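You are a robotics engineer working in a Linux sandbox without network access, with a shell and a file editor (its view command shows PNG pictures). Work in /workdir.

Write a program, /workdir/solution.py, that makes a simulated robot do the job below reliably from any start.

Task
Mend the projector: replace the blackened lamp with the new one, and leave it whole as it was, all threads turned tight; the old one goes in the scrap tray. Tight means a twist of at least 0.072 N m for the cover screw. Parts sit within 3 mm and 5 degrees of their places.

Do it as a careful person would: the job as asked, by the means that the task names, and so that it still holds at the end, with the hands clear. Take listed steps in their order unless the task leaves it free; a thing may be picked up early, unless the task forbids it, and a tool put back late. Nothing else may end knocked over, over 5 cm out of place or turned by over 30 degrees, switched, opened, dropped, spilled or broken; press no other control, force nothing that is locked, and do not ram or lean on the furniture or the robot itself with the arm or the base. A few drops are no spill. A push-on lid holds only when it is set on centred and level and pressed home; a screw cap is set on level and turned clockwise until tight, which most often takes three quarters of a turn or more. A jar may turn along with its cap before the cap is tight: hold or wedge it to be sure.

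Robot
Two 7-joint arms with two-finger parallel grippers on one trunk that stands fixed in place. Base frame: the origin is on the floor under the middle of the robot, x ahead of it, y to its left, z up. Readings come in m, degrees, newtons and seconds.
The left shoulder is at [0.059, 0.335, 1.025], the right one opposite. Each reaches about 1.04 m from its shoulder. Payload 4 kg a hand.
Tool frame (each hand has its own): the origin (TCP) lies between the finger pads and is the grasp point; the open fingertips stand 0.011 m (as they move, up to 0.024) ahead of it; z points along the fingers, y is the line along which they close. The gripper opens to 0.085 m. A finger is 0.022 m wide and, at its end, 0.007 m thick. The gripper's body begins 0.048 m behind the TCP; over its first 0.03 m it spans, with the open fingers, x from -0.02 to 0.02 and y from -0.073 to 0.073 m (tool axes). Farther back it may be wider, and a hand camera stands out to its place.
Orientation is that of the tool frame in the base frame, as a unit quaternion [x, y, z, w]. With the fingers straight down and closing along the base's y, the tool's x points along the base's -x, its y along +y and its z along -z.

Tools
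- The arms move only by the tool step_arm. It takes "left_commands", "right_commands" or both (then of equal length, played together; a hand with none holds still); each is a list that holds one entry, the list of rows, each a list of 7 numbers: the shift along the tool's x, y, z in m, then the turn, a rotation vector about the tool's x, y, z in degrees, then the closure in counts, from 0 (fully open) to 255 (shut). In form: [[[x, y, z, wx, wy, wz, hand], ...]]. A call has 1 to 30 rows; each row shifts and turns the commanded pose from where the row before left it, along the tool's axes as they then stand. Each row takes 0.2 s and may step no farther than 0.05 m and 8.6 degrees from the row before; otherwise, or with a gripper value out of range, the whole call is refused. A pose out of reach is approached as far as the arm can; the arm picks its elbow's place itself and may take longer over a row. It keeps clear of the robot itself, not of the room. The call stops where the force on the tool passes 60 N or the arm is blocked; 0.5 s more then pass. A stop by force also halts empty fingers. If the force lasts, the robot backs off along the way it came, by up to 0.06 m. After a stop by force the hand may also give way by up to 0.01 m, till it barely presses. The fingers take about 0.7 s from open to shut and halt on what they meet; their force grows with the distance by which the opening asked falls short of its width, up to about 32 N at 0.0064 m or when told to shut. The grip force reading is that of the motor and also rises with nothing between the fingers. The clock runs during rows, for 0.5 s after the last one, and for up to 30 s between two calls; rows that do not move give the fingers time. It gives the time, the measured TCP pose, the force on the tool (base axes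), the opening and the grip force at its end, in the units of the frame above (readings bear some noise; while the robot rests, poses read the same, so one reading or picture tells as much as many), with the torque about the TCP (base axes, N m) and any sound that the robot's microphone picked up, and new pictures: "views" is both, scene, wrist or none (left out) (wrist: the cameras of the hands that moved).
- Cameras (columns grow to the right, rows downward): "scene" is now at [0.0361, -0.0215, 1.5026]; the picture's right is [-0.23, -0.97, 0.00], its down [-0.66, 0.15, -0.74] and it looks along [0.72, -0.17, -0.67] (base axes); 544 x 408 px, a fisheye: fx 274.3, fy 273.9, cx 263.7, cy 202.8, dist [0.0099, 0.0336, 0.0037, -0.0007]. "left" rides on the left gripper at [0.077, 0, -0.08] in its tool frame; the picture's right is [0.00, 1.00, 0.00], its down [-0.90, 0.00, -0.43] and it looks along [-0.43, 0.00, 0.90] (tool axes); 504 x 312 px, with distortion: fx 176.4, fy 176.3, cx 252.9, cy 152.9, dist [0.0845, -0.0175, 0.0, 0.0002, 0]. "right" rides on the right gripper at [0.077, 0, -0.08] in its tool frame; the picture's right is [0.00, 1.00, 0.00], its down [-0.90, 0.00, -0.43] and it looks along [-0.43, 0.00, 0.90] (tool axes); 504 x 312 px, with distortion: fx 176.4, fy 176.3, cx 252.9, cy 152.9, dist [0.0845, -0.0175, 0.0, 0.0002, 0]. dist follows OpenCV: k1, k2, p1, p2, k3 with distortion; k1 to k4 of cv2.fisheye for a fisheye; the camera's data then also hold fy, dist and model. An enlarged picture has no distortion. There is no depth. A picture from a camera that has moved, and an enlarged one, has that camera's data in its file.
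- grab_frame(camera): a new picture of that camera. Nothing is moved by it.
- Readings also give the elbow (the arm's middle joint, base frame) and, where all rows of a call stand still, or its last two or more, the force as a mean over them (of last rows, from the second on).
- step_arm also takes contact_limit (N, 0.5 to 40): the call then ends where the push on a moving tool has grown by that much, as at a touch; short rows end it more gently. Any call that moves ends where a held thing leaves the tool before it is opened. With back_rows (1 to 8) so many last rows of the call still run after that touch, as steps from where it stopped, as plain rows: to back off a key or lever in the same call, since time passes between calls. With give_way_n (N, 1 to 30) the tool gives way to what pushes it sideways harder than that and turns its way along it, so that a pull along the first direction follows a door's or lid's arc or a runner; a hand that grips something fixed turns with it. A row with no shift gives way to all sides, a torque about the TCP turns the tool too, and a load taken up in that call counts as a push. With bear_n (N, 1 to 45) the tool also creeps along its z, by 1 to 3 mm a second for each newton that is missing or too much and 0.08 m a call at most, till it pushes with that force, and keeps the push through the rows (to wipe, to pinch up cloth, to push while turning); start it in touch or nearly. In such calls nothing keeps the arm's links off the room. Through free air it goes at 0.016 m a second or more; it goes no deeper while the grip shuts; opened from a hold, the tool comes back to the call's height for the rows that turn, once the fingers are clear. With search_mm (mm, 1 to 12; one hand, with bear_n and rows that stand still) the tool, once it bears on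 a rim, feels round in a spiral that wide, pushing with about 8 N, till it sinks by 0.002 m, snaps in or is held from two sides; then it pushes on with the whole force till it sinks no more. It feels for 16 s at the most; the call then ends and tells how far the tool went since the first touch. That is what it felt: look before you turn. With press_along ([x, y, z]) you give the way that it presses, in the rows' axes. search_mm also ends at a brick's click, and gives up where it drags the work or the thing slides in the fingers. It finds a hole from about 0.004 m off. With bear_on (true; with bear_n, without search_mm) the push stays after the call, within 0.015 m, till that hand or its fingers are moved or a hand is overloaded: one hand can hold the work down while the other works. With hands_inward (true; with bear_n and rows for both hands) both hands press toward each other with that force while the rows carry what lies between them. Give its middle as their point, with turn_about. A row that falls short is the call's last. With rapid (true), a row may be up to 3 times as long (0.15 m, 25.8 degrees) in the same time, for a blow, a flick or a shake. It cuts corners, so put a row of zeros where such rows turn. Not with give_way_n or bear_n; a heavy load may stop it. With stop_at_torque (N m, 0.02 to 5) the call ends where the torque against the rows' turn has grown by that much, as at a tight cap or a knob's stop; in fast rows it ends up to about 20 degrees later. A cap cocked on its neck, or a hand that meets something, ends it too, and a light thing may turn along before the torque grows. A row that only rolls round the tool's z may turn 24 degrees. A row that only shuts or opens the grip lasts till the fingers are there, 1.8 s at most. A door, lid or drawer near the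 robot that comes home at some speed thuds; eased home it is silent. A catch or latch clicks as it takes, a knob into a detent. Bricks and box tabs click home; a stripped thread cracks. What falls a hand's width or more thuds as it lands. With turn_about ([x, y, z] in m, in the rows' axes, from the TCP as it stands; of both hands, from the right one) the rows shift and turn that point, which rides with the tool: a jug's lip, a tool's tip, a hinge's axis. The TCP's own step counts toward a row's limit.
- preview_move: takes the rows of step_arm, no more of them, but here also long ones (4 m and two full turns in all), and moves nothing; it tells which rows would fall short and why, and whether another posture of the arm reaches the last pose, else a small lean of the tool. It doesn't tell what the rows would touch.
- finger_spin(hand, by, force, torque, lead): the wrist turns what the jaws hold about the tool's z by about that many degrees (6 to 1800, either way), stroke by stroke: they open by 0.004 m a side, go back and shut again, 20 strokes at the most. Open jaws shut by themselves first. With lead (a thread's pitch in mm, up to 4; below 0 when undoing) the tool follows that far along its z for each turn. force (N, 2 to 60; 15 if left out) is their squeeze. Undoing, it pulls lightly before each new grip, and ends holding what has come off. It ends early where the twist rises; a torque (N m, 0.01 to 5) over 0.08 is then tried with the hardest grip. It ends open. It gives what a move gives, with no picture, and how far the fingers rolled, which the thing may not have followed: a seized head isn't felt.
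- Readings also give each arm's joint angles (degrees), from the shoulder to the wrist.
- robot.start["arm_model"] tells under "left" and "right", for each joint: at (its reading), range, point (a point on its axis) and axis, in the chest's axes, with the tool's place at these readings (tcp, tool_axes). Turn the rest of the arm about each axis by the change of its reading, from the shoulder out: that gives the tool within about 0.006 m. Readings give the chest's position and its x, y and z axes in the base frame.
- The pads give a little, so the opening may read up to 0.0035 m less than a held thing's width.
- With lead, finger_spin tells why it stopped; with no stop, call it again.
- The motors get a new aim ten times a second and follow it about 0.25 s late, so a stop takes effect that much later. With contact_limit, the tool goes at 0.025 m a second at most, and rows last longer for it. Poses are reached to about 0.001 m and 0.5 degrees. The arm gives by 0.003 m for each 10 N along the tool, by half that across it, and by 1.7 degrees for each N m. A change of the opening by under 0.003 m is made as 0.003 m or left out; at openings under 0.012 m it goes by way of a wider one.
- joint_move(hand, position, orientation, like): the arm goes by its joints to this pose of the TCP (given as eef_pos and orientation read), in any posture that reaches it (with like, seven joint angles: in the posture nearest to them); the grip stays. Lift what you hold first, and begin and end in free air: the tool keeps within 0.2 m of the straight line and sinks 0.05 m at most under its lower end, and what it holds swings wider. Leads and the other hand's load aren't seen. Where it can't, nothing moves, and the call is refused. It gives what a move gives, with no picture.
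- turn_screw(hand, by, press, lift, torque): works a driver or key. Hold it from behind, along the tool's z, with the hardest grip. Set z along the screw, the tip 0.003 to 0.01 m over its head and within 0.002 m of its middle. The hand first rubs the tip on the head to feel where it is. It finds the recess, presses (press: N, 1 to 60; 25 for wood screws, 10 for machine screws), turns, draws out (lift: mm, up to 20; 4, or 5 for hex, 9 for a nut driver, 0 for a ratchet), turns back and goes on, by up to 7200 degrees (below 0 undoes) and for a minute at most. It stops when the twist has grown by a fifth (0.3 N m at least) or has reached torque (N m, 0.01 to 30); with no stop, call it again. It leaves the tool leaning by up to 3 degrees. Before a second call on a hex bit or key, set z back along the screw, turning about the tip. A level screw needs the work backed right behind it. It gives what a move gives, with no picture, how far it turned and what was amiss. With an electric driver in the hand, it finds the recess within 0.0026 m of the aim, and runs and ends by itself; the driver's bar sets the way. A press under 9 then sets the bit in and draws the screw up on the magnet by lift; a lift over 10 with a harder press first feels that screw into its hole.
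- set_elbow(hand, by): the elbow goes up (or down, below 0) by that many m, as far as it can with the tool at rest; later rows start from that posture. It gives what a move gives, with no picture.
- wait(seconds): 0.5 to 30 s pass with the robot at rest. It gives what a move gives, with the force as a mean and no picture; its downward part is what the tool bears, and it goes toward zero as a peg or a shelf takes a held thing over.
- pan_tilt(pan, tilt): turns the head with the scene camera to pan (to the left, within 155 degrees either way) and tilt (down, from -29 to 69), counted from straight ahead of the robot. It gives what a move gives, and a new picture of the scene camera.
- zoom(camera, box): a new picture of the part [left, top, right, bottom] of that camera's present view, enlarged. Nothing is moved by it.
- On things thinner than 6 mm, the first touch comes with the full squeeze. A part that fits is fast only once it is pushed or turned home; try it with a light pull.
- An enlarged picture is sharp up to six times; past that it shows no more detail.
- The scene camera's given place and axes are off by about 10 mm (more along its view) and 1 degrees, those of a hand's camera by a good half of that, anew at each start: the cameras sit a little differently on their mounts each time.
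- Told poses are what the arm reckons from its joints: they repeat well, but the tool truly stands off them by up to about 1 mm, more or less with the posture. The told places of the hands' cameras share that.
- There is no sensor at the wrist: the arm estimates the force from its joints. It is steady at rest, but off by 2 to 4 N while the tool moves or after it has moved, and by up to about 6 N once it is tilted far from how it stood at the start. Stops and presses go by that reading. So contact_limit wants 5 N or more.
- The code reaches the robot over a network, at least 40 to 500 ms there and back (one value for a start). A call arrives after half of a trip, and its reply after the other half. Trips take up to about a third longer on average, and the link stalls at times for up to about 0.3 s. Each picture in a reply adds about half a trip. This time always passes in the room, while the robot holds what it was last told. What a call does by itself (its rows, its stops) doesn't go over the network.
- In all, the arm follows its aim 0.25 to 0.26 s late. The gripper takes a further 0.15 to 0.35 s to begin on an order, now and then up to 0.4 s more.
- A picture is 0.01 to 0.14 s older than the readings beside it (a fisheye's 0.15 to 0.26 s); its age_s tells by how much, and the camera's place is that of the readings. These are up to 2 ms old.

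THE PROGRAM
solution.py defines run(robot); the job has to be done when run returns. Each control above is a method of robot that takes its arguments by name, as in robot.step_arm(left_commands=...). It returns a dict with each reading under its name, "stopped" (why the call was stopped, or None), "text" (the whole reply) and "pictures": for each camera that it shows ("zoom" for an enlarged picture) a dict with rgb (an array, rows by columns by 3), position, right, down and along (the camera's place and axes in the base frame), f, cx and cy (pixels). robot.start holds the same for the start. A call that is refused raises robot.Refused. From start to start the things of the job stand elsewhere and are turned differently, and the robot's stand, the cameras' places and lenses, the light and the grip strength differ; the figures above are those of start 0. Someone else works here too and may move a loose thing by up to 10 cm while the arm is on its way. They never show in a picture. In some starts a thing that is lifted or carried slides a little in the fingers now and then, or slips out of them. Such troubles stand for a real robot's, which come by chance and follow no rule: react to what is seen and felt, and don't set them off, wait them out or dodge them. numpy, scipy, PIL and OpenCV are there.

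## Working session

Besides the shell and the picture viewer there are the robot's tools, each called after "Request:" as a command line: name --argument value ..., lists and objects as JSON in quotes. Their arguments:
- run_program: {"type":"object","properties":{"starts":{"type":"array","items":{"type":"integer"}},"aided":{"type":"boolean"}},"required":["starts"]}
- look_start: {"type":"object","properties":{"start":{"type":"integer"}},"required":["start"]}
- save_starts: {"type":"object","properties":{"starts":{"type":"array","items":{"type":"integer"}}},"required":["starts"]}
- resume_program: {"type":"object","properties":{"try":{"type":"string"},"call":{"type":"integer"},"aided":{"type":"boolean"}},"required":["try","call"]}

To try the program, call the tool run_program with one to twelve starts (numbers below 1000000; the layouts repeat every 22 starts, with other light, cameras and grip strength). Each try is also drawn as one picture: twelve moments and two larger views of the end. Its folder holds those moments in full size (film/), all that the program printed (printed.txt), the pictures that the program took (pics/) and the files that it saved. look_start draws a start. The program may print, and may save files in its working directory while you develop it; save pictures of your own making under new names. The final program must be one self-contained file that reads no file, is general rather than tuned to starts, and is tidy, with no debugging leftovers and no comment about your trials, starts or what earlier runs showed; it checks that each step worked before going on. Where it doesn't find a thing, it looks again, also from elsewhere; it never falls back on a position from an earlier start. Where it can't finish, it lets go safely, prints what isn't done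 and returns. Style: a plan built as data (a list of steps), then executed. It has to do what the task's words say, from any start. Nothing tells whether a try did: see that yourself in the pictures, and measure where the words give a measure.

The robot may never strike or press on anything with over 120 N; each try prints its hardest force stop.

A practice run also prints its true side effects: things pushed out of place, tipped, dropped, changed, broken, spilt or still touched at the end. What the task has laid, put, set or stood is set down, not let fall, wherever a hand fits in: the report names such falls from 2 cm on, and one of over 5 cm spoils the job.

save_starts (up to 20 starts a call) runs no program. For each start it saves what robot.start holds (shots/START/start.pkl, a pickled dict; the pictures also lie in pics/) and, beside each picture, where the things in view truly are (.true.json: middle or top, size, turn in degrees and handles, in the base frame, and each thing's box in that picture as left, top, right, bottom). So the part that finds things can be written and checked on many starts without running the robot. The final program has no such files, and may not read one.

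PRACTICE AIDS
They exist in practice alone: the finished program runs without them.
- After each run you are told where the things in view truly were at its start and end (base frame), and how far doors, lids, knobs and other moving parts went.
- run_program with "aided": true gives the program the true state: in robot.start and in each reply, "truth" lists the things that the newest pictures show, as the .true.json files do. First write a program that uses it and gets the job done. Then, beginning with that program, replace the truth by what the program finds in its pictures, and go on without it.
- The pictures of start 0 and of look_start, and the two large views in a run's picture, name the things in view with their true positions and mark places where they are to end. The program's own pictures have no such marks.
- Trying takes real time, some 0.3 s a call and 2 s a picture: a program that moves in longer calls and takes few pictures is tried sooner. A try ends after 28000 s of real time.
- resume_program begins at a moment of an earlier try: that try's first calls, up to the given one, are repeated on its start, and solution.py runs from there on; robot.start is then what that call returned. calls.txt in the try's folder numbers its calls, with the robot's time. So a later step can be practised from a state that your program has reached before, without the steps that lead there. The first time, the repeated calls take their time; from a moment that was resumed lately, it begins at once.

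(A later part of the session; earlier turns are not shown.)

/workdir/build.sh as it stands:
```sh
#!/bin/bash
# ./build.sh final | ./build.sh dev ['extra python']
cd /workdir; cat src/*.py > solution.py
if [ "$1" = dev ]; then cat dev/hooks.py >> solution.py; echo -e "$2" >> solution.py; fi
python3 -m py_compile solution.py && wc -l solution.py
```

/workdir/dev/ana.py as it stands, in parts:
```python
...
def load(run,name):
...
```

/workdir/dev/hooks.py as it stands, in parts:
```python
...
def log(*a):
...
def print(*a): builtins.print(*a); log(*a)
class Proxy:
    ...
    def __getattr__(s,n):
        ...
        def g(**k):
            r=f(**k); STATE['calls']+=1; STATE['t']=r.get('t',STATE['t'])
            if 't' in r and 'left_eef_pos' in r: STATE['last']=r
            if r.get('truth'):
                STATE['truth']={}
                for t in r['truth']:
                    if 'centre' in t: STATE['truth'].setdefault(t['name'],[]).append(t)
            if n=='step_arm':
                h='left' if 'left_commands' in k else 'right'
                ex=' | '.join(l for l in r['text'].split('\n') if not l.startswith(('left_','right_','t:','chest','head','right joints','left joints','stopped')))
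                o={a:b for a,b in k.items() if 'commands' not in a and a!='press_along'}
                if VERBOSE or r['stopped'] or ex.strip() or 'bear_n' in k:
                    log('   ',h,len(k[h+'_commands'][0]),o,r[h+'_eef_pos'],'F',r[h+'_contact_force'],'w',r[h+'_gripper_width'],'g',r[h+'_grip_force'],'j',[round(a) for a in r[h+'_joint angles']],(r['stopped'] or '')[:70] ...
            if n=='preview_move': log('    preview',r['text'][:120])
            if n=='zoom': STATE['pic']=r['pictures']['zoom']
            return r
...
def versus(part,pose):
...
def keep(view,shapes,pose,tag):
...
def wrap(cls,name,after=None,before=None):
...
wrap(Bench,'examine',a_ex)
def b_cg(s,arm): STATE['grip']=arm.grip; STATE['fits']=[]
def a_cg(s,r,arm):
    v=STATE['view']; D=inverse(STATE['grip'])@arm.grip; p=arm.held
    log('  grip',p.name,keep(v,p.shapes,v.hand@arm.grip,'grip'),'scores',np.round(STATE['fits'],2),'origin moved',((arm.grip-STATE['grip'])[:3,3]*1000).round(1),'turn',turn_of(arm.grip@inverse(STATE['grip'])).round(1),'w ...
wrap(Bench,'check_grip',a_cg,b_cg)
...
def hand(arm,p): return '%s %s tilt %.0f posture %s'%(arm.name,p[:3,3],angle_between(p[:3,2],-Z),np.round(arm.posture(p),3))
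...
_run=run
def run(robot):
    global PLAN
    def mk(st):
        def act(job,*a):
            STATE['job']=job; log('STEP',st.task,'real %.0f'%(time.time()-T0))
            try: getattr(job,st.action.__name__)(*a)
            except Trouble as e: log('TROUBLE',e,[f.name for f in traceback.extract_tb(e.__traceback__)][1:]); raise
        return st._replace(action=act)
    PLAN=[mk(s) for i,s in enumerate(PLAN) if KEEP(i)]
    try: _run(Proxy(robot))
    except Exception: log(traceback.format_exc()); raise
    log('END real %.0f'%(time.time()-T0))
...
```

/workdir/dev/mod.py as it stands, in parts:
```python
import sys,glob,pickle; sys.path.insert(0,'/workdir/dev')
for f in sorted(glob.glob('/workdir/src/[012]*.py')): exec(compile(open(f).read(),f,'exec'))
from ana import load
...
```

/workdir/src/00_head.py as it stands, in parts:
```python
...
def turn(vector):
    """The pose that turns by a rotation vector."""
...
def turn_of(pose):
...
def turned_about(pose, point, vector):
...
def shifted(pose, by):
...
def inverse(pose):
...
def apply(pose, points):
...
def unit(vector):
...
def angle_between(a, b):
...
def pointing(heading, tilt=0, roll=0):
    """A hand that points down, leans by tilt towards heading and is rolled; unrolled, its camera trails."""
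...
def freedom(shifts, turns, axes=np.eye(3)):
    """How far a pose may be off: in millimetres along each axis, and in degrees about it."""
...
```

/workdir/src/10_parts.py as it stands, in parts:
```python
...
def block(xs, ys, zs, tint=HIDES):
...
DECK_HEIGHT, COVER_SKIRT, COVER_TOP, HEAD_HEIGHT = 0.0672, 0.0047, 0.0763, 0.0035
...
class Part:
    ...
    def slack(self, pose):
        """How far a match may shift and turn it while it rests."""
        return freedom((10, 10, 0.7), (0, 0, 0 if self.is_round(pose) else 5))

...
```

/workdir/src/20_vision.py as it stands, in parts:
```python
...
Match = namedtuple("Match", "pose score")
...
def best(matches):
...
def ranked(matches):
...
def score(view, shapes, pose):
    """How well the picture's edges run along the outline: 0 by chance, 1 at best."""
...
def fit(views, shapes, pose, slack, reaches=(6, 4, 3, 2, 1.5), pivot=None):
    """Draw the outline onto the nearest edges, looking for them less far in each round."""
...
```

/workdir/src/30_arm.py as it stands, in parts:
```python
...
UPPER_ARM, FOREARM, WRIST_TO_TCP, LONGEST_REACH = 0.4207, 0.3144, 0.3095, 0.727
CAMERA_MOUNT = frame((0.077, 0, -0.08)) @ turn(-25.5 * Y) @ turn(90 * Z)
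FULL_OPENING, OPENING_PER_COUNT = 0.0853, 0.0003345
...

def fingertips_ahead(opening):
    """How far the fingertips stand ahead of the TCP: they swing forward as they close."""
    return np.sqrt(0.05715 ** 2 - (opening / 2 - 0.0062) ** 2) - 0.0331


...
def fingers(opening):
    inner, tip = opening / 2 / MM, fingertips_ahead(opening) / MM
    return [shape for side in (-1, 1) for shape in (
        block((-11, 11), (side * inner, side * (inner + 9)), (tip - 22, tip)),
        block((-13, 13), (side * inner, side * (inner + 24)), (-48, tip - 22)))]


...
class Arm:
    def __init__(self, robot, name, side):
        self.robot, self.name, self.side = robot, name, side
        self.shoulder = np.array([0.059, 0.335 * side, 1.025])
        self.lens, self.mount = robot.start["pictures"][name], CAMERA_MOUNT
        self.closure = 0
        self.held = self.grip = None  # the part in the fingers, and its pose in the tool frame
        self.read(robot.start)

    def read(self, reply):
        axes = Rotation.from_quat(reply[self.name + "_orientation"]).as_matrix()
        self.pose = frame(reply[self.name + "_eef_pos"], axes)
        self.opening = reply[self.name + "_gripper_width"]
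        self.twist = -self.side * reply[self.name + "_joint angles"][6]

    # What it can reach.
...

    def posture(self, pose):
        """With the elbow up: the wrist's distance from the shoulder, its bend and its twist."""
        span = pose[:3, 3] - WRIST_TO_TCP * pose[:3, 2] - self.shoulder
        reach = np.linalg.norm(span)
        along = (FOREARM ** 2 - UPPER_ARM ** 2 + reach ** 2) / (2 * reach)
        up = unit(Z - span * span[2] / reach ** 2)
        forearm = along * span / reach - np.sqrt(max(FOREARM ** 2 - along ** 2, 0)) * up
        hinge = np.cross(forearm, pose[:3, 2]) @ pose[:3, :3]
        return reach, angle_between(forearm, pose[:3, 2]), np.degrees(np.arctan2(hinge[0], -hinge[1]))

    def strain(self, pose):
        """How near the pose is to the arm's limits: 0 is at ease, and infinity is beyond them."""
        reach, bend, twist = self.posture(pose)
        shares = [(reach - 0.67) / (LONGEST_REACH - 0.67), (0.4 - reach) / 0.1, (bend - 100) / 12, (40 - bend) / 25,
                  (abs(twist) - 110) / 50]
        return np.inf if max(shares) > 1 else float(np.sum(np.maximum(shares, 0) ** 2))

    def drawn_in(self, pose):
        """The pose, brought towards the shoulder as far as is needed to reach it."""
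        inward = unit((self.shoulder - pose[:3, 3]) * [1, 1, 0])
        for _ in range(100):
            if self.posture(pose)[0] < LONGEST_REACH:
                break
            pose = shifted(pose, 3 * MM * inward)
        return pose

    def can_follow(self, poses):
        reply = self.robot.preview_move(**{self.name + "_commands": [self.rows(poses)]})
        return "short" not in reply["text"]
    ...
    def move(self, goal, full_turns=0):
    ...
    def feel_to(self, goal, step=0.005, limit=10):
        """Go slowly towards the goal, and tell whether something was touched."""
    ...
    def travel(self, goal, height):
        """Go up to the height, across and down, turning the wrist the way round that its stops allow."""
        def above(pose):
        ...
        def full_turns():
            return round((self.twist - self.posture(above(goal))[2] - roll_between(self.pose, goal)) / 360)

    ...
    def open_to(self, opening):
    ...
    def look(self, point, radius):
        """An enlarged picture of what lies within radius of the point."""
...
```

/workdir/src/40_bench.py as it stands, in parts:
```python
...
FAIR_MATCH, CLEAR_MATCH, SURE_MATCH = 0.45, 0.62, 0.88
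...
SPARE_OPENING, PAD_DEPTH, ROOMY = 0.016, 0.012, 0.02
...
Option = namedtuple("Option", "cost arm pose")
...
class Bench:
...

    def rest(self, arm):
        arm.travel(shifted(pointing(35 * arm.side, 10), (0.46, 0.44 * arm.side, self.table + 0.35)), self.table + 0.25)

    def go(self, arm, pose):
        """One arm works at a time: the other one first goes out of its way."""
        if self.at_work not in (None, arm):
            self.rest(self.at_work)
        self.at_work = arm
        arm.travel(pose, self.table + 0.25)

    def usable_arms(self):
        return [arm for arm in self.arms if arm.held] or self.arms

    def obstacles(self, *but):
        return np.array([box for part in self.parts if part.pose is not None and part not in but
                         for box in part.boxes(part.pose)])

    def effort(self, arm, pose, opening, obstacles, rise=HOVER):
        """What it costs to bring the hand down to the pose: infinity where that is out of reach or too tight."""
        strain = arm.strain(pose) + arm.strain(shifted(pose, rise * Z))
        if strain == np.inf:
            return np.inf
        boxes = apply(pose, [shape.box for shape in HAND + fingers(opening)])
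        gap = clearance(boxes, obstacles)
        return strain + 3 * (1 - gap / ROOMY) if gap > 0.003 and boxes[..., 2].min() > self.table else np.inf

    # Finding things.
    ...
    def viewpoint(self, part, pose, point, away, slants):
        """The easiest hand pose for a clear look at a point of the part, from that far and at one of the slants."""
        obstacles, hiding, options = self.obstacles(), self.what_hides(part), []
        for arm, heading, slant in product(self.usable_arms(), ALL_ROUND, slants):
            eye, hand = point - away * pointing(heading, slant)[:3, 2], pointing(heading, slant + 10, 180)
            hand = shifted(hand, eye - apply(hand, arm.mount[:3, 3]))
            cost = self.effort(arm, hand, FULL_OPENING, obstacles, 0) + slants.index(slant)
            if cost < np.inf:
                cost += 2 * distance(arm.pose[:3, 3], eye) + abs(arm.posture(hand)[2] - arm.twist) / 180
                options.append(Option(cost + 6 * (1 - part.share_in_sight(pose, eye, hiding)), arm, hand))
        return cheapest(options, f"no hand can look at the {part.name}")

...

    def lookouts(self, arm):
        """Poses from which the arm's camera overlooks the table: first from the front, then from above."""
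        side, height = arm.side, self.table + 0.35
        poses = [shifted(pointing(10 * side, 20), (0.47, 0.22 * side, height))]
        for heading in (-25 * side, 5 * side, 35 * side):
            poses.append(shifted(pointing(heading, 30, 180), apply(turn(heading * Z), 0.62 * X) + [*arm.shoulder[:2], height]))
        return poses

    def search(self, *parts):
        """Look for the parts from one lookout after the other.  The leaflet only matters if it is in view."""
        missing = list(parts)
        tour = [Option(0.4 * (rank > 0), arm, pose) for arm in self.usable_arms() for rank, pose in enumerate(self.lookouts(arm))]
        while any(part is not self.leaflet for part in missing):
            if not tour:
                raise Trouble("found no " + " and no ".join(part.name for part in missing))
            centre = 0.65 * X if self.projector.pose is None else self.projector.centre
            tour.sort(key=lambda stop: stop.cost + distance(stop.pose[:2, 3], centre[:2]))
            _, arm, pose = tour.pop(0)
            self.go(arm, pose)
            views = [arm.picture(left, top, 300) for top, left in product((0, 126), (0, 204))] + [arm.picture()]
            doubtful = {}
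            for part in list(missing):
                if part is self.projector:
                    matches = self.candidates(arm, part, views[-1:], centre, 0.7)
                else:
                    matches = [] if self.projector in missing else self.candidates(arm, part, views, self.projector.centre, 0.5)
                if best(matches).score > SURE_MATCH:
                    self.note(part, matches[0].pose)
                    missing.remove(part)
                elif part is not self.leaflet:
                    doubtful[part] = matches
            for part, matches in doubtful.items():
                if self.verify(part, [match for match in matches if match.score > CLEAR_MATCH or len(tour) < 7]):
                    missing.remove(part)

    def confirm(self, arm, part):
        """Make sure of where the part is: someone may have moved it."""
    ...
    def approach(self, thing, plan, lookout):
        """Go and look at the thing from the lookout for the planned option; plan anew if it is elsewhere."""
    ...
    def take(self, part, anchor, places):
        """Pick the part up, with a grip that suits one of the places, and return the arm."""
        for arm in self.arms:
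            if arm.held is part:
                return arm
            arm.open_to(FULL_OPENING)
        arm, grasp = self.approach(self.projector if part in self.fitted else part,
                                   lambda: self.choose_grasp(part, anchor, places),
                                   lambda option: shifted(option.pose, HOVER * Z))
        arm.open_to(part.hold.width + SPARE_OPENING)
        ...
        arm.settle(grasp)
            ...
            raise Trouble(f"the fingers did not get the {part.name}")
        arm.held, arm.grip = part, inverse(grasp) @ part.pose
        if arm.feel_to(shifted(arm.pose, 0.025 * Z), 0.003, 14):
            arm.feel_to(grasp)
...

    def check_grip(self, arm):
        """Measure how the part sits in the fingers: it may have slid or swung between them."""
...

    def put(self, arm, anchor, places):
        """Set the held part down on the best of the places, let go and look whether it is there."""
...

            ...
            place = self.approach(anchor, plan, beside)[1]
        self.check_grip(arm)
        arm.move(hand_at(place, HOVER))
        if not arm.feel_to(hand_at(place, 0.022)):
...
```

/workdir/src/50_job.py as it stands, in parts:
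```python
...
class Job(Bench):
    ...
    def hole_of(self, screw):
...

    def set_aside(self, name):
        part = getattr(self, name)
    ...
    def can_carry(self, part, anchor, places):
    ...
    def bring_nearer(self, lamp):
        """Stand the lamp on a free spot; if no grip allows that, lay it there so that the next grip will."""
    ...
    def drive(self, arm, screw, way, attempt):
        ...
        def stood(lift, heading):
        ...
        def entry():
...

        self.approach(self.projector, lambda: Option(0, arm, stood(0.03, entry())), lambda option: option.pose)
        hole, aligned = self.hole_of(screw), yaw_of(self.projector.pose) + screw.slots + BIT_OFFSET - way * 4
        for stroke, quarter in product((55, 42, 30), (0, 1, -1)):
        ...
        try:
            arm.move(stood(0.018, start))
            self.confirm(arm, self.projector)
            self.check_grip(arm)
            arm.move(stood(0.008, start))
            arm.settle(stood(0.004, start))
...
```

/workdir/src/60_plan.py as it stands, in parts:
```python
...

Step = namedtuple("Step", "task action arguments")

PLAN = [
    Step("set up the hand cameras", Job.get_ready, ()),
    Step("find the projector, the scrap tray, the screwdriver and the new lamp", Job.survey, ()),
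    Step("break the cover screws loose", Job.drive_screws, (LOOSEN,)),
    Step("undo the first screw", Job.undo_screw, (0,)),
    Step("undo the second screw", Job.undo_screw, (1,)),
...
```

View /workdir/pics/m.png

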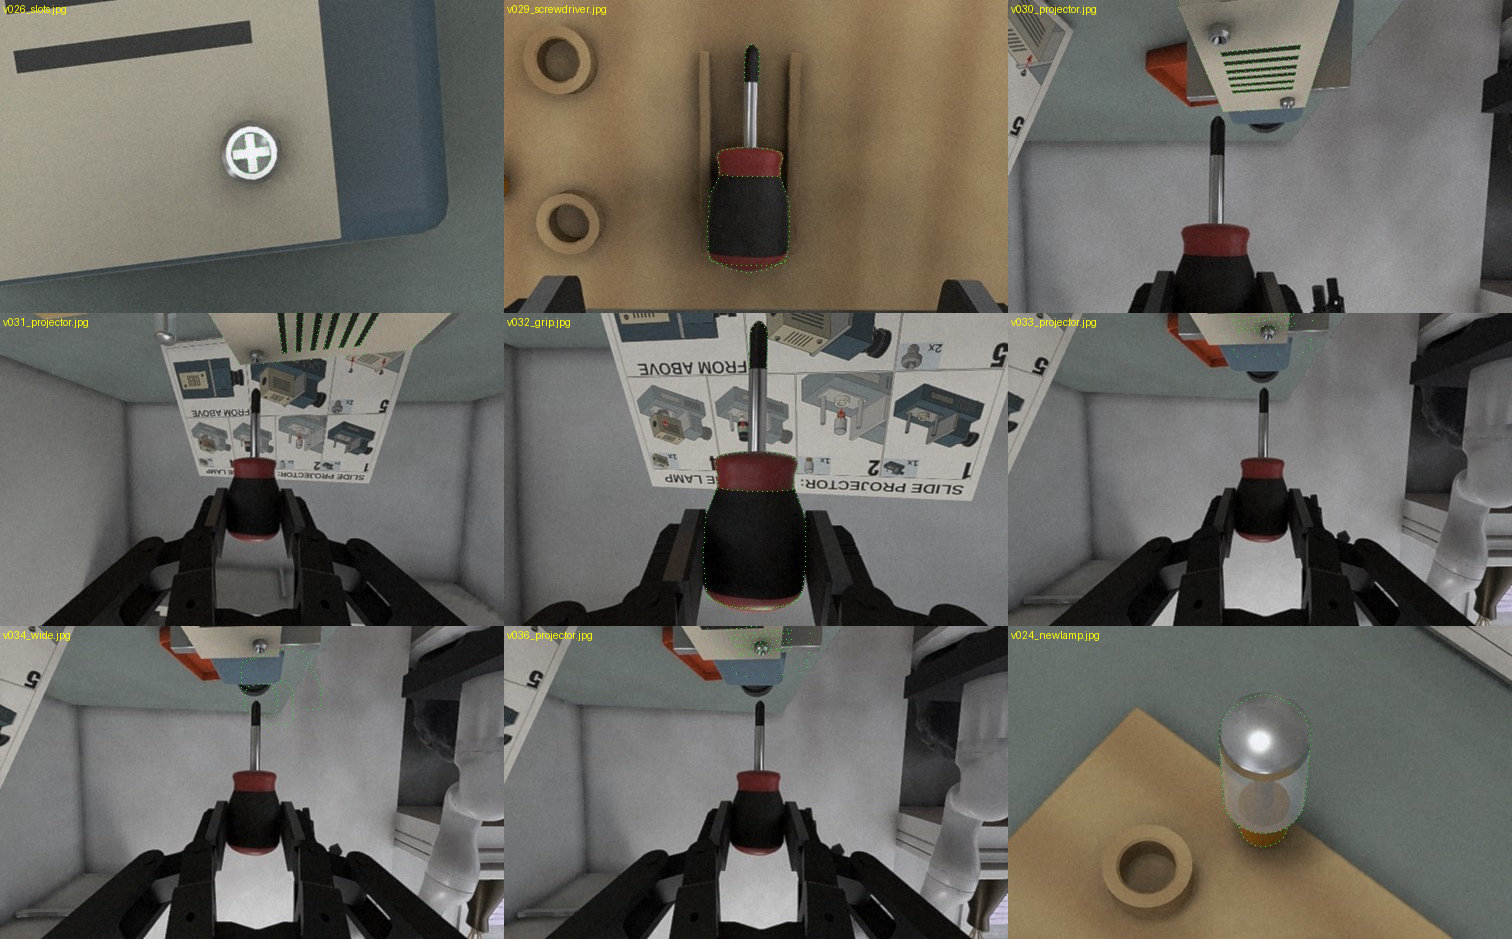

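```bash
cd /workdir && cat > dev/ed.py <<'E'
def sub(f,a,b,n=1):
    f='/workdir/src/'+f; s=open(f).read(); assert s.count(a)>=1,(f,a); assert n==0 or s.count(a)==1,('many',f,a); open(f,'w').write(s.replace(a,b))
def between(f,a,b,new):
    f='/workdir/src/'+f; s=open(f).read(); i=s.index(a); k=len(s) if b is None else s.index(b,i+1); open(f,'w').write(s[:i]+new+s[k:])
H,P,V,A,B,J,L='00_head.py 10_parts.py 20_vision.py 30_arm.py 40_bench.py 50_job.py 60_plan.py'.split()
E
python3 - <<'E'
import sys; sys.path.insert(0,'/workdir/dev')
from ed import *
sub(P,'''        """How far a match may shift and turn it while it rests."""
        return freedom((10, 10, 0.7), (0''','''        """How far a match may shift and turn it while it rests.  Only a large part's size tells its height well."""
        return freedom((10, 10, 4 if self.radius > 0.1 else 0.7), (0''')
sub(A,'''        block((-11, 11), (side * inner, side * (inner + 9)), (tip - 22, tip)),
        block((-13, 13), (side * inner, side * (inner + 24)), (-48, tip - 22)))]''',
'''        block((-11, 11), (side * inner, side * (inner + 8)), (tip - 21, tip)),
        block((-11, 11), (side * inner, side * (inner + 14)), (tip - 39, tip - 21)),
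        block((-15, 15), (side * inner, side * (inner + 28)), (-48, tip - 39)))]''')
sub(A,'''        self.twist = -self.side * reply[self.name + "_joint angles"][6]
''','''        self.joints = reply[self.name + "_joint angles"]
        self.twist = -self.side * self.joints[6]
''')
between(A,'    def posture(','    def drawn_in(','''    def posture(self, pose):
        """With the elbow up: how far the wrist is from the shoulder, how the upper arm leans, and the wrist's angles."""
        span = pose[:3, 3] - WRIST_TO_TCP * pose[:3, 2] - self.shoulder
        reach = np.linalg.norm(span)
        along = (FOREARM ** 2 - UPPER_ARM ** 2 + reach ** 2) / (2 * reach)
        up = unit(Z - span * span[2] / reach ** 2)
        forearm = along * span / reach - np.sqrt(max(FOREARM ** 2 - along ** 2, 0)) * up
        hinge = np.cross(forearm, pose[:3, 2]) @ pose[:3, :3]
        return Posture(reach, angle_between(span, Z) - angle_between(span, span - forearm),
                       angle_between(forearm, pose[:3, 2]), np.degrees(np.arctan2(hinge[0], -hinge[1])))

    def strain(self, pose):
        """How near the pose is to the arm's limits: 0 is at ease, and infinity is beyond them."""
        reach, lean, bend, twist = self.posture(pose)
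        shares = [(reach - 0.67) / (LONGEST_REACH - 0.67), (0.4 - reach) / 0.1, (22 - lean) / 14, (bend - 100) / 12,
                  (40 - bend) / 25, (abs(twist) - 110) / 50]
        return np.inf if max(shares) > 1 else float(np.sum(np.maximum(shares, 0) ** 2))

    def is_tangled(self):
        """Whether the shoulder or the wrist has bent over to its other side."""
        return min(self.joints[1], self.joints[5]) < 0

    def untangle(self):
        usual = self.robot.start[self.name + "_joint angles"]
        self.read(self.robot.joint_move(hand=self.name, position=self.pose[:3, 3].tolist(), like=list(usual),
                                        orientation=Rotation.from_matrix(self.pose[:3, :3]).as_quat().tolist()))

''')
sub(A,'self.posture(pose)[0] <','self.posture(pose).reach <')
sub(A,'self.posture(above(goal))[2]','self.posture(above(goal)).twist')
sub(B,'arm.posture(hand)[2]','arm.posture(hand).twist')
sub(A,'''

def fingertips_ahead(''','''
Posture = namedtuple("Posture", "reach lean bend twist")


def fingertips_ahead(''')
sub(A,'''        self.held = self.grip = None  # the part in the fingers, and its pose in the tool frame
''','''        self.held = self.grip = None  # the part in the fingers, and its pose in the tool frame
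        self.grip_bias = None  # from where the camera makes that part out to be, to where it is
''')
between(B,'    def rest(','    def usable_arms(','''    def rest(self, arm):
        arm.travel(shifted(pointing(35 * arm.side), (0.5, 0.46 * arm.side, self.table + 0.31)), self.table + 0.25)
        if arm.is_tangled():
            arm.untangle()

    def go(self, arm, pose):
        """One arm works at a time: the other one first goes out of its way."""
        if self.at_work not in (None, arm):
            self.rest(self.at_work)
        if arm.is_tangled():
            self.rest(arm)
        self.at_work = arm
        arm.travel(pose, self.table + 0.25)

    def recover(self):
        """After a mishap: open an empty hand and lift it straight up, clear of everything."""
        for arm in self.arms:
            if not arm.held:
                arm.open_to(min(arm.opening + SPARE_OPENING, FULL_OPENING))
            if arm.pose[2, 3] < self.table + 0.24:
                arm.feel_to(shifted(arm.pose, 0.03 * Z), limit=20)
                arm.move(arm.drawn_in(shifted(arm.pose, (self.table + 0.25 - arm.pose[2, 3]) * Z)))
            if not arm.held:
                arm.open_to(FULL_OPENING)

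''')
between(B,'    def lookouts(','    def search(','''    def lookouts(self, arm):
        """Poses from which the arm's camera overlooks the table: first from the front, then from above."""
        poses = [shifted(pointing(10 * arm.side, 17), (0.53, 0.2 * arm.side, self.table + 0.32))]
        for heading in arm.side * np.array([-25, 10, 40]):
            over = apply(turn(heading * Z), 0.58 * X) + [*arm.shoulder[:2], self.table + 0.35]
            poses.append(shifted(pointing(heading, 25, 180), over))
        return poses

''')
sub(B,'''        arm.held, arm.grip = part, inverse(grasp) @ part.pose
        if arm''','''        arm.held, arm.grip = part, inverse(arm.pose) @ part.pose
        arm.grip = shifted(arm.grip, -apply(arm.grip, part.hold.height * Z)[1] * Y)
        seen = self.grip_as_seen(arm, [arm.grip])
        arm.grip_bias = np.eye(4) if seen is None else inverse(seen) @ arm.grip
        if arm''')
between(B,'    def check_grip(','    def put(','''    def grip_as_seen(self, arm, guesses):
        """The held part's pose in the tool frame as the camera makes it out, if it does."""
        part = arm.held
        view = arm.look(apply(arm.pose @ arm.grip, part.middle), part.radius)
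        slack = freedom((2, 0.3, 2), (0.3, 3, 0.3), view.hand[:3, :3])
        rough = ranked(Match(view.hand @ guess, score(view, part.shapes, view.hand @ guess)) for guess in guesses)
        match = best(fit([view], part.shapes, pose, slack, (10, 6, 4, 3, 2, 1.5))
                     for pose in [view.hand @ arm.grip] + [match.pose for match in rough[:3]])
        return inverse(view.hand) @ match.pose if match.score > FAIR_MATCH else None

    def check_grip(self, arm):
        """See whether the part has slid or swung between the fingers."""
        pads = (fingertips_ahead(arm.opening) - PAD_DEPTH) * Z
        seen = self.grip_as_seen(arm, [
            shifted(turned_about(arm.grip, pads, swing * Y), (across, 0, along))
            for swing, across, along in product(range(-16, 17, 4), (-0.003, 0, 0.003), (0, 0.004, 0.008))])
        if seen is not None:
            arm.grip = seen @ arm.grip_bias

''')
sub(J,'''        self.approach(self.projector, lambda: Option(0, arm, stood(0.03, entry())), lambda option: option.pose)
''','''        def short_of_cover(option):
            middle = apply(self.projector.pose, COVER_TOP * Z) - 0.05 * apply(turn(entry() * Z), X)
            return shifted(option.pose, middle - self.hole_of(screw))

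        self.approach(self.projector, lambda: Option(0, arm, stood(0.03, entry())), short_of_cover)
        arm.move(stood(0.02, entry()))
''')
sub(J,'''            arm.move(stood(0.018, start))
            self.confirm(arm, self.projector)
            self.check_grip(arm)
''','''            self.check_grip(arm)
''')
sub(J,'''    def set_aside(''','''    def free_the_driver(self):
        """If the new lamp stands too close to the screwdriver for the fingers, move it away."""
        if not self.can_carry(self.driver, None, [self.driver.pose]):
            self.bring_nearer(self.new_lamp)

    def set_aside(''')
sub(L,'''    Step("break the''','''    Step("make room round the screwdriver", Job.free_the_driver, ()),
    Step("break the''')
between(L,'def run(',None,'''def perform(job, step, refused):
    """Carry the step out, beginning it anew after a mishap.  Returns what went wrong last, or None."""
    trouble = None
    for _ in range(ATTEMPTS):
        try:
            if trouble:
                job.recover()
            return step.action(job, *step.arguments)
        except (Trouble, refused) as mishap:
            trouble = mishap
    return trouble


def run(robot):
    job = Job(robot)
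    for number, step in enumerate(PLAN):
        trouble = perform(job, step, robot.Refused)
        if trouble:
            print(f"Could not {step.task}: {trouble}.")
            return
    print("The projector is mended.")
''')
sub(L,'''Step = namedtuple("Step", "task action arguments")
''','''Step = namedtuple("Step", "task action arguments")
ATTEMPTS = 4
''')
s=open('/workdir/dev/hooks.py').read()
s=s.replace("def b_cg(","""def a_seen(s,r,arm,g):
    v=STATE['view']; p=arm.held
    log('  seen',p.name,keep(v,p.shapes,None if r is None else v.hand@r,'grip'),'scores',np.round(STATE['fits'][-2:],2),'-' if r is None else ('vs grip',((apply(r,p.middle)-apply(arm.grip,p.middle))*1000).round(1),turn_of(r@inverse(arm.grip)).round(1),versus(p,v.hand@r)))
wrap(Bench,'grip_as_seen',a_seen)
def b_cg(""").replace("keep(v,p.shapes,v.hand@arm.grip,'grip'),'scores',np.round(STATE['fits'],2),","")
s=s.replace("            if n=='preview_move'","            if n=='joint_move': log('    JOINT_MOVE',r[k['hand']+'_joint angles'])\n            if n=='preview_move'")
s=s.replace("log('TROUBLE',e,","log('TROUBLE',e,")
open('/workdir/dev/hooks.py','w').write(s)
E
./build.sh dev 'ATTEMPTS=1'
```

```text
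1436 solution.py
```

Request:
run_program --starts '[0,13]' --aided true

```text
start 0: the program ran to its end; ended at 124 s after 87 calls; force stops 0; side effects: pj driver is still touched; picture: runs/031_start0/film.png
truly, at the start (base frame, m): projector middle [0.638, 0.055, 0.81], turned -82.0 degrees; lamp middle [0.787, -0.163, 0.776], turned 168.0 degrees; lamp cover middle [0.646, -0.004, 0.843], turned -82.0 degrees; cover screw middle [0.666, -0.038, 0.882], turned -82.0 degrees; cover screw middle [0.626, 0.03, 0.882], turned -82.0 degrees; scrap tray top [0.707, 0.282, 0.744], turned -72.0 degrees; scrap tray middle [0.707, 0.282, 0.752], turned -72.0 degrees; stubby screwdriver middle [0.673, -0.19, 0.764], turned -84.0 degrees; projector board middle [0.675, -0.25, 0.75], turned -84.0 degrees
truly, at the end (base frame, m): projector middle [0.638, 0.055, 0.81], turned -82.0 degrees; lamp middle [0.787, -0.163, 0.776], turned 168.0 degrees; lamp cover middle [0.646, -0.004, 0.843], turned -82.0 degrees; cover screw middle [0.666, -0.038, 0.882], turned -82.0 degrees; cover screw middle [0.626, 0.03, 0.882], turned -82.0 degrees; scrap tray top [0.707, 0.282, 0.744], turned -72.0 degrees; stubby screwdriver middle [0.416, 0.114, 1.152], turned -14.0 degrees; scrap tray middle [0.707, 0.282, 0.752], turned -72.0 degrees
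Could not break the cover screws loose: the projector is not where it was seen.

start 13: the program ran to its end; ended at 76 s after 58 calls; force stops 0; side effects: none; picture: runs/031_start13/film.png
truly, at the start (base frame, m): projector middle [0.701, 0.141, 0.81], turned -77.0 degrees; lamp middle [0.594, -0.044, 0.776], turned 70.0 degrees; lamp cover middle [0.714, 0.083, 0.843], turned -77.0 degrees; scrap tray top [0.724, 0.377, 0.744], turned -110.0 degrees; stubby screwdriver middle [0.655, -0.092, 0.764], turned -89.0 degrees; projector board middle [0.651, -0.152, 0.75], turned -89.0 degrees
truly, at the end (base frame, m): projector middle [0.701, 0.141, 0.81], turned -77.0 degrees; lamp middle [0.594, -0.044, 0.776], turned 70.0 degrees; lamp cover middle [0.714, 0.083, 0.843], turned -77.0 degrees; cover screw middle [0.737, 0.051, 0.882], turned -77.0 degrees; cover screw middle [0.691, 0.115, 0.882], turned -77.0 degrees; scrap tray top [0.724, 0.377, 0.744], turned -110.0 degrees; stubby screwdriver middle [0.655, -0.092, 0.764], turned -89.0 degrees; projector board middle [0.651, -0.152, 0.75], turned -89.0 degrees; scrap tray middle [0.724, 0.377, 0.752], turned -110.0 degrees; projector leaflet middle [0.975, 0.17, 0.873], turned -91.0 degrees
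Could not make room round the screwdriver: the left arm did not get where it should.
```

```bash
cd /workdir && cat > lg.sh <<'E'
#!/bin/bash
# lg.sh RUN START [grep -v pattern] [tail]
cut -c1-${W:-215} /workdir/runs/$1_start$2/log.txt | grep -Ev "${3:-@@@}" | tail -${4:-1000}
E
chmod +x lg.sh; ./lg.sh 031 0 sightings 28; ./lg.sh 031 13 sightings 14
```

```text
   26 c34   examine right new lamp v020 score 0.68 [ 0.7795 -0.1644  0.7553] d 0.51 err [ 20.8   2.  -20.7] yaw 6.8/168.0 tilt 90.0/0
   26 c35   examine right new lamp v021 score 0.67 [ 0.7892 -0.1632  0.7454] d 0.52 err [ 2.2 -0.2 -2.1] yaw 0.0/168.0 tilt 0.0/0
   26 c36   examine right new lamp v022 score 0.33 [ 0.5386 -0.1483  0.7455] d 0.40 err [-248.4   14.7   -2. ] yaw 0.0/168.0 tilt 0.0/0
   39 c39   examine right screwdriver v023 score 0.77 [ 0.6757 -0.2372  0.7568] d 0.31 err [-2.1 -0.1 -1.8] yaw 95.8/-84.0 tilt 83.5/0
   44 c43   examine right new lamp v024 score 0.67 [ 0.7872 -0.1622  0.7455] d 0.28 err [ 0.2  0.8 -2. ] yaw 0.0/168.0 tilt 0.0/0
   44 c43 STEP make room round the screwdriver real 43
   44 c43   grasp screwdriver cost 0.0 right [ 0.6679 -0.1609  0.7789] tilt 15 posture [   0.654   62.247   68.173 -113.541]
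   44 c43 STEP break the cover screws loose real 43
   50 c47   examine right projector v025 score 0.99 [ 0.6456 -0.004   0.8065] d 0.24 err [-0.5 -0.  -0.7] yaw -82.1/-82.0 tilt 0.0/0
   50 c48   slots 0 v026 score 0.84 bearing 7.6 off [0.  0.4] true [8.0] [(-82.0, 0, 0.887, [0.5, 0.1])]
   55 c52   examine right projector v027 score 0.98 [ 0.6455 -0.0036  0.8068] d 0.23 err [-0.6  0.3 -0.4] yaw -82.1/-82.0 tilt 0.0/0
   55 c53   slots 1 v028 score 0.86 bearing 7.5 off [ 0.2 -0.7] true [8.0] [(-82.0, 0, 0.887, [0.3, -0.5])]
   55 c53   grasp screwdriver cost 0.0 right [ 0.6679 -0.1609  0.7789] tilt 15 posture [   0.654   62.247   68.173 -113.541]
   65 c57   examine right screwdriver v029 score 0.79 [ 0.6767 -0.2362  0.7557] d 0.21 err [-1.1  0.9 -2.9] yaw 95.8/-84.0 tilt 83.5/0
   74 c63   seen screwdriver v030 scores [0.74 0.74] ('vs grip', array([-0.8, -0.3, -0.3]), array([-0. ,  0.3,  0. ]), 'err [-0.3  1.7 -2.8] yaw 95.7/-83.0 tilt 83.9/0')
   78 c65   taken screwdriver w 0.0356 g 31.8 j [35.6, 59.1, 35.9, 52.1, -15.8, 77.4, -94.9]
   83 c68   examine right projector v031 score 0.56 [ 0.6463 -0.0026  0.8072] d 0.22 err [0.9 1.5 0. ] yaw -82.9/-82.0 tilt 0.0/0
   89 c71   examine right projector v033 score 0.99 [ 0.6448 -0.0029  0.8076] d 0.54 err [-1.4  1.   0.4] yaw -82.0/-82.0 tilt 0.0/0
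   94 c73   examine right projector v034 score 0.57 [ 0.646  -0.0025  0.8068] d 0.22 err [ 0.2  1.5 -0.4] yaw -82.5/-82.0 tilt 0.0/0
  100 c76   examine right projector v036 score 0.99 [ 0.6449 -0.0034  0.8074] d 0.54 err [-1.4  0.6  0.2] yaw -82.0/-82.0 tilt 0.0/0
  105 c78   examine right projector v037 score 0.59 [ 0.646  -0.0031  0.8067] d 0.22 err [-0.1  0.9 -0.5] yaw -82.2/-82.0 tilt 0.0/0
  105 c80   examine right projector v039 score 0.02 [0.5914 0.1205 0.8064] d 0.33 err [-42.5   6.1  -0.8] yaw 93.9/-82.0 tilt 0.0/0
  112 c82   examine right projector v040 score 0.98 [ 0.6451 -0.0035  0.8076] d 0.53 err [-1.1  0.4  0.4] yaw -82.0/-82.0 tilt 0.0/0
  117 c84   examine right projector v041 score 0.58 [ 0.646  -0.0027  0.8069] d 0.23 err [-0.1  1.2 -0.3] yaw -82.2/-82.0 tilt 0.0/0
  123 c87   examine right projector v043 score 0.99 [ 0.6453 -0.003   0.8075] d 0.54 err [-0.9  1.   0.3] yaw -82.0/-82.0 tilt 0.0/0
  123 c87 TROUBLE the projector is not where it was seen ['drive_screws', 'drive', 'approach']
  123 c87 Could not break the cover screws loose: the projector is not where it was seen.
  123 c87 END real 115
   41 c42   examine right screwdriver v019 score 0.44 [ 0.6617 -0.0029  0.7556] d 0.47 err [ 0.4 42.1 -3. ] yaw -97.6/-89.0 tilt 83.5/0
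   50 c45   examine right screwdriver v020 score 0.81 [ 0.6549 -0.1387  0.7564] d 0.30 err [-0.1  0.6 -2.2] yaw 90.0/-89.0 tilt 83.5/0
   50 c45 STEP make room round the screwdriver real 43
   56 c48     JOINT_MOVE [119.0, -41.3, 97.3, 81.4, 40.7, 91.7, 127.0]
   63 c52     JOINT_MOVE [118.7, -42.2, 95.5, 81.6, 41.9, 92.6, 126.2]
   65 c54   spots v021 [[0.52, 0.47], [0.55, 0.53], [0.48, 0.52], [0.6, 0.57], [0.65, 0.59], [0.51, 0.57], [0.56, 0.61], [0.61, 0.64], [0.56, 0.33], [0.55, 0.42], [0.7, -0.36], [0.64, -0.36]]
   65 c54   grasp new lamp cost 0.0 left [ 0.5955 -0.0462  0.7916] tilt 0 posture [ 0.662 61.46  66.592 35.396]
   65 c54   grasp new lamp cost 0.0 left [ 0.5955 -0.0462  0.7916] tilt 0 posture [ 0.662 61.46  66.592 35.396]
   70 c56     JOINT_MOVE [118.8, -41.2, 97.0, 81.6, 40.8, 91.7, 127.1]
   74 c57     left 20 {} [0.572, 0.0796, 1.0048] F [-0.7, -0.7, 0.4] w 0.0852 g 0.1 j [176, -60, 92, 62, 62, 102, -24]  left hand out of reach, approached as far as the arm can: row 15 (row 15: joint 1 at its end (1
   75 c58     left 8 {} [0.5721, 0.0794, 1.0044] F [-1.0, -1.3, -0.1] w 0.0852 g 0.0 j [176, -60, 91, 62, 63, 103, -25]  left hand out of reach, approached as far as the arm can: row 1 (row 1: joint 1 at its end (1 
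   75 c58 TROUBLE the left arm did not get where it should ['free_the_driver', 'bring_nearer', 'carry', 'g', 'take', 'approach', 'go', 'travel', 'move']
   75 c58 Could not make room round the screwdriver: the left arm did not get where it should.
   75 c58 END real 58
```

```bash
cd /workdir && ./build.sh dev 'ATTEMPTS=1
VERBOSE=True
KEEP=lambda i:i<2
_w=run
def run(robot):
    _w(robot); job=STATE["job"]; arm=job.arms[0]
    P=Proxy(robot)
    for pos,like in (([.52,.4,1.05],[-12.5,21.3,-35.3,82.8,12.2,79.6,126.9]),([.5,.46,1.05],[-30,30,-35.3,82.8,12.2,79.6,126.9])):
        r=P.joint_move(hand="left",position=pos,orientation=Rotation.from_matrix(arm.pose[:3,:3]).as_quat().tolist(),like=like); log(r["text"][:200])
'
```

```text
1445 solution.py
```

Request:
run_program --starts '[13]' --aided true

```text
start 13: the program ran to its end; ended at 61 s after 47 calls; force stops 0; side effects: none; picture: runs/032_start13/film.png
truly, at the start (base frame, m): projector middle [0.701, 0.141, 0.81], turned -77.0 degrees; lamp middle [0.594, -0.044, 0.776], turned 70.0 degrees; lamp cover middle [0.714, 0.083, 0.843], turned -77.0 degrees; scrap tray top [0.724, 0.377, 0.744], turned -110.0 degrees; stubby screwdriver middle [0.655, -0.092, 0.764], turned -89.0 degrees; projector board middle [0.651, -0.152, 0.75], turned -89.0 degrees
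truly, at the end (base frame, m): projector middle [0.701, 0.141, 0.81], turned -77.0 degrees; lamp middle [0.594, -0.044, 0.776], turned 70.0 degrees; lamp cover middle [0.714, 0.083, 0.843], turned -77.0 degrees; scrap tray top [0.724, 0.377, 0.744], turned -110.0 degrees; projector board middle [0.651, -0.152, 0.75], turned -89.0 degrees; stubby screwdriver middle [0.655, -0.092, 0.764], turned -89.0 degrees; scrap tray middle [0.724, 0.377, 0.752], turned -110.0 degrees
The projector is mended.
```

```bash
cd /workdir && W=250 ./lg.sh 032 13 'sightings|examine'
```

```text
    0 c0 STEP set up the hand cameras real 0
    3 c1     left 9 {} [0.4999, 0.4603, 1.0595] F [0.4, -0.1, 0.1] w 0.0852 g 0.0 j [120, -40, 99, 80, 39, 92, 129]  
    4 c2     JOINT_MOVE [119.3, -40.3, 97.6, 80.0, 39.9, 92.9, 128.1]
    4 c5   mount left [-8.   2.5  7.6] [ 0.04 -0.11  0.13] 0.95
    8 c6     right 13 {} [0.4997, -0.4604, 1.06] F [-0.7, 0.1, 1.9] w 0.0852 g 0.1 j [-25, 21, -12, 78, 4, 81, 158]  
    8 c9   mount right [-4.8  1.1  1.8] [-0.33 -0.13  0.05] 0.98
    8 c9 STEP find the projector, the scrap tray, the screwdriver and the new lamp real 6
   10 c10     JOINT_MOVE [119.2, -41.8, 95.3, 80.0, 41.7, 94.1, 126.6]
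   13 c11     left 9 {} [0.5292, 0.1997, 1.0703] F [0.1, 0.4, 0.6] w 0.0852 g 0.0 j [148, -34, 94, 90, 50, 80, 114]  
   27 c26     left 9 {} [0.5003, 0.4602, 1.0493] F [-1.2, -1.1, 0.6] w 0.0852 g 0.1 j [119, -43, 95, 81, 43, 93, 126]  
   28 c27     JOINT_MOVE [119.1, -41.3, 97.1, 81.5, 40.9, 91.8, 127.0]
   31 c28     left 12 {} [0.5504, 0.0924, 0.9905] F [0.9, -0.2, 2.0] w 0.0852 g 0.1 j [142, -42, 111, 100, 9, 38, 53]  
   33 c29     left 4 {} [0.5505, 0.0939, 0.9109] F [-0.2, -0.3, 1.0] w 0.0852 g 0.0 j [145, -49, 118, 106, 12, 27, 55]  
   35 c31     left 4 {} [0.5506, 0.0943, 0.9907] F [0.3, 1.3, 0.5] w 0.0852 g 0.1 j [142, -42, 111, 100, 9, 38, 53]  
   38 c32     left 12 {} [0.5012, 0.4602, 1.0494] F [-0.9, 0.8, 0.8] w 0.0852 g 0.1 j [119, -42, 97, 81, 41, 92, 127]  
   39 c33     JOINT_MOVE [118.9, -42.4, 95.5, 81.3, 42.0, 92.6, 126.3]
   41 c34     right 9 {} [0.5305, -0.1992, 1.0688] F [0.5, -0.8, 1.7] w 0.0852 g 0.0 j [3, 16, -24, 88, 18, 65, 139]  
   50 c43     right 17 {} [0.5767, -0.2361, 0.9903] F [0.6, 0.8, 2.0] w 0.0852 g 0.0 j [-22, 25, -15, 101, -44, 48, 97]  
   51 c44     right 3 {} [0.5752, -0.2357, 0.9247] F [1.6, 1.5, 0.8] w 0.0852 g 0.0 j [-23, 31, -18, 107, -48, 38, 107]  
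   51 c45 The projector is mended.
   51 c45 END real 41
   59 c46     JOINT_MOVE [-28.2, 24.9, -30.4, 77.6, 12.2, 80.9, 143.4]
   59 c46 t: 58.9
left_eef_pos: [0.5199, 0.4002, 1.0497]
left_orientation: [-0.299, 0.954, -0.001, -0.002]
left_contact_force: [-0.1, -0.9, 1.6]
left_ft_torque: [0.19, -0.01, 0.17]
left_gripper_width: 0.0852
le
   61 c47     JOINT_MOVE [-49.5, 30.1, -55.2, 78.7, 24.4, 83.5, 140.7]
   61 c47 t: 60.8
left_eef_pos: [0.5003, 0.4599, 1.0497]
left_orientation: [-0.297, 0.955, -0.002, 0.001]
left_contact_force: [0.4, -0.4, 1.2]
left_ft_torque: [0.18, -0.16, 0.01]
left_gripper_width: 0.0852
left
```

```bash
cd /workdir && python3 - <<'E'
import pickle,glob
for f in sorted(glob.glob('shots/*/start.pkl'),key=lambda f:int(f.split('/')[1])):
    d=pickle.load(open(f,'rb')); print(f.split('/')[1],[round(a) for a in d['left_joint angles']],d['left_eef_pos'],[round(a) for a in d['right_joint angles']],d['right_eef_pos'])
E
```

```text
0 [-12, 21, -35, 83, 12, 80, 157] [0.4871, 0.2404, 1.054] [2, 16, -32, 79, 9, 87, 146] [0.4329, -0.154, 1.1032]
1 [5, 21, 39, 84, -13, 80, -145] [0.4701, 0.4955, 1.0491] [52, 26, 3, 56, -1, 98, 130] [0.3717, 0.0558, 1.1357]
2 [-19, 12, -27, 87, 6, 82, 171] [0.4463, 0.3098, 1.0839] [-9, 24, 35, 66, -14, 93, -139] [0.4744, -0.5629, 1.1151]
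3 [-4, 16, -37, 84, 10, 83, 147] [0.4283, 0.1682, 1.0832] [-8, 14, -40, 77, 8, 93, 150] [0.42, -0.1866, 1.1411]
4 [-20, 16, -57, 75, 14, 96, 145] [0.4177, 0.1922, 1.1536] [6, 20, -32, 79, 10, 84, 142] [0.4428, -0.125, 1.0807]
5 [-2, 13, -31, 80, 7, 88, 151] [0.4223, 0.1829, 1.118] [-7, 18, -44, 83, 12, 84, 144] [0.4308, -0.1611, 1.0852]
6 [36, 18, 64, 78, -16, 93, -154] [0.4624, 0.3847, 1.1279] [11, 21, -27, 80, 9, 82, 142] [0.4469, -0.1117, 1.0676]
7 [-6, 6, -25, 84, 3, 90, 161] [0.397, 0.2312, 1.1365] [1, 18, -36, 75, 10, 91, 145] [0.4361, -0.1466, 1.1231]
8 [128, -21, 89, 91, 21, 89, 141] [0.3967, 0.2331, 1.1082] [20, 21, -18, 70, 6, 90, 143] [0.45, -0.0917, 1.1081]
9 [121, -33, 82, 88, 33, 96, 144] [0.4336, 0.3288, 1.1056] [20, 22, -19, 71, 7, 88, 142] [0.452, -0.0823, 1.093]
10 [1, 8, 32, 89, -4, 85, -149] [0.39, 0.4911, 1.1042] [47, 20, 1, 75, 0, 84, 134] [0.376, 0.0037, 1.0782]
11 [132, -39, 87, 91, 39, 91, 135] [0.4606, 0.2886, 1.0551] [-21, 5, 16, 84, -1, 92, -142] [0.3444, -0.5345, 1.1441]
12 [-2, 15, -35, 77, 9, 90, 148] [0.4289, 0.1655, 1.1253] [0, 21, -40, 83, 13, 81, 140] [0.4411, -0.1298, 1.0621]
13 [130, -26, 81, 86, 26, 97, 134] [0.3966, 0.233, 1.1394] [15, 25, -26, 81, 11, 76, 138] [0.4529, -0.0792, 1.0257]
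14 [-9, 14, -39, 88, 9, 81, 150] [0.4193, 0.1885, 1.0778] [-24, 18, -61, 89, 16, 82, 142] [0.4169, -0.1941, 1.0764]
15 [-8, 14, -19, 84, 5, 82, 169] [0.4645, 0.2825, 1.0825] [-1, 19, -39, 83, 12, 82, 142] [0.4361, -0.1443, 1.0744]
16 [24, 14, 56, 83, -12, 89, -148] [0.4321, 0.4552, 1.1156] [46, 21, 0, 79, 0, 80, 134] [0.3764, 0.0052, 1.0542]
17 [-12, 14, -24, 85, 6, 81, 168] [0.4627, 0.2856, 1.0766] [-1, 17, -37, 73, 10, 94, 146] [0.4325, -0.1555, 1.1393]
18 [122, -37, 78, 88, 37, 99, 139] [0.4335, 0.3288, 1.1076] [-8, 24, 36, 66, -14, 93, -139] [0.474, -0.564, 1.1148]
19 [-6, 9, -29, 79, 4, 94, 157] [0.4071, 0.2142, 1.1515] [-19, 15, -54, 79, 12, 92, 147] [0.4163, -0.1941, 1.1362]
20 [6, 17, -28, 81, 8, 84, 146] [0.4364, 0.1435, 1.0851] [-37, 28, -60, 77, 24, 88, 160] [0.4982, -0.3351, 1.0847]
21 [120, -46, 68, 95, 43, 102, 131] [0.4154, 0.3505, 1.0798] [18, 23, -23, 75, 9, 83, 140] [0.4524, -0.0783, 1.0676]
22 [123, -22, 82, 89, 22, 94, 140] [0.3895, 0.2461, 1.1332] [11, 22, -29, 77, 10, 84, 141] [0.4475, -0.1054, 1.0776]
23 [-96, -10, -56, 96, -8, 90, -139] [0.3036, 0.4511, 1.1248] [52, 27, 0, 70, 0, 83, 128] [0.37, 0.0656, 1.053]
```

```bash
cd /workdir && python3 - <<'E'
import sys; sys.path.insert(0,'/workdir/dev')
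from ed import *
sub(A,'''        usual = self.robot.start[self.name + "_joint angles"]
        self.read(self.robot.joint_move(hand=self.name, position=self.pose[:3, 3].tolist(), like=list(usual),
''','''        self.read(self.robot.joint_move(hand=self.name, position=self.pose[:3, 3].tolist(), like=EASY_JOINTS,
''')
sub(A,'''CAMERA_MOUNT = ''','''EASY_JOINTS = [-25, 20, -15, 80, 5, 80, 150]
CAMERA_MOUNT = ''')
sub(J,'''apply(self.projector.pose, COVER_TOP * Z) - 0.05 * apply(turn(entry() * Z), X)''','''apply(self.projector.pose, COVER_TOP * Z) + apply(turn(entry() * Z), (-0.08, 0, 0.045))''')
E
./build.sh dev 'ATTEMPTS=1'
```

```text
1436 solution.py
```

Request:
run_program --starts '[0,13]' --aided true

```text
start 0: the program ran to its end; ended at 439 s after 264 calls; force stops 0; side effects: none; picture: runs/033_start0/film.png
truly, at the start (base frame, m): projector middle [0.638, 0.055, 0.81], turned -82.0 degrees; lamp middle [0.787, -0.163, 0.776], turned 168.0 degrees; lamp cover middle [0.646, -0.004, 0.843], turned -82.0 degrees; cover screw middle [0.666, -0.038, 0.882], turned -82.0 degrees; cover screw middle [0.626, 0.03, 0.882], turned -82.0 degrees; scrap tray top [0.707, 0.282, 0.744], turned -72.0 degrees; scrap tray middle [0.707, 0.282, 0.752], turned -72.0 degrees; stubby screwdriver middle [0.673, -0.19, 0.764], turned -84.0 degrees; projector board middle [0.675, -0.25, 0.75], turned -84.0 degrees
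truly, at the end (base frame, m): projector middle [0.638, 0.055, 0.81], turned -82.0 degrees; lamp middle [0.787, -0.163, 0.776], turned 168.0 degrees; lamp cover middle [0.647, -0.004, 0.843], turned -83.0 degrees; cover screw middle [0.666, -0.037, 0.885], turned 49.0 degrees; cover screw middle [0.626, 0.03, 0.882], turned -39.0 degrees; scrap tray top [0.707, 0.282, 0.744], turned -72.0 degrees; scrap tray middle [0.707, 0.282, 0.752], turned -72.0 degrees; projector board middle [0.674, -0.25, 0.75], turned -83.0 degrees; stubby screwdriver middle [0.673, -0.191, 0.764], turned -83.0 degrees
Could not undo the second screw: the projector is not where it was seen.

start 13: the program ran to its end; ended at 146 s after 104 calls; force stops 0; side effects: none; picture: runs/033_start13/film.png
truly, at the start (base frame, m): projector middle [0.701, 0.141, 0.81], turned -77.0 degrees; lamp middle [0.594, -0.044, 0.776], turned 70.0 degrees; lamp cover middle [0.714, 0.083, 0.843], turned -77.0 degrees; scrap tray top [0.724, 0.377, 0.744], turned -110.0 degrees; stubby screwdriver middle [0.655, -0.092, 0.764], turned -89.0 degrees; projector board middle [0.651, -0.152, 0.75], turned -89.0 degrees
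truly, at the end (base frame, m): projector middle [0.701, 0.141, 0.81], turned -77.0 degrees; lamp middle [0.594, -0.044, 0.776], turned 70.0 degrees; lamp cover middle [0.714, 0.083, 0.843], turned -77.0 degrees; scrap tray top [0.724, 0.377, 0.744], turned -110.0 degrees; stubby screwdriver middle [0.655, -0.092, 0.764], turned -89.0 degrees; projector board middle [0.651, -0.152, 0.75], turned -89.0 degrees
Could not make room round the screwdriver: the new lamp is not where it was seen.
```

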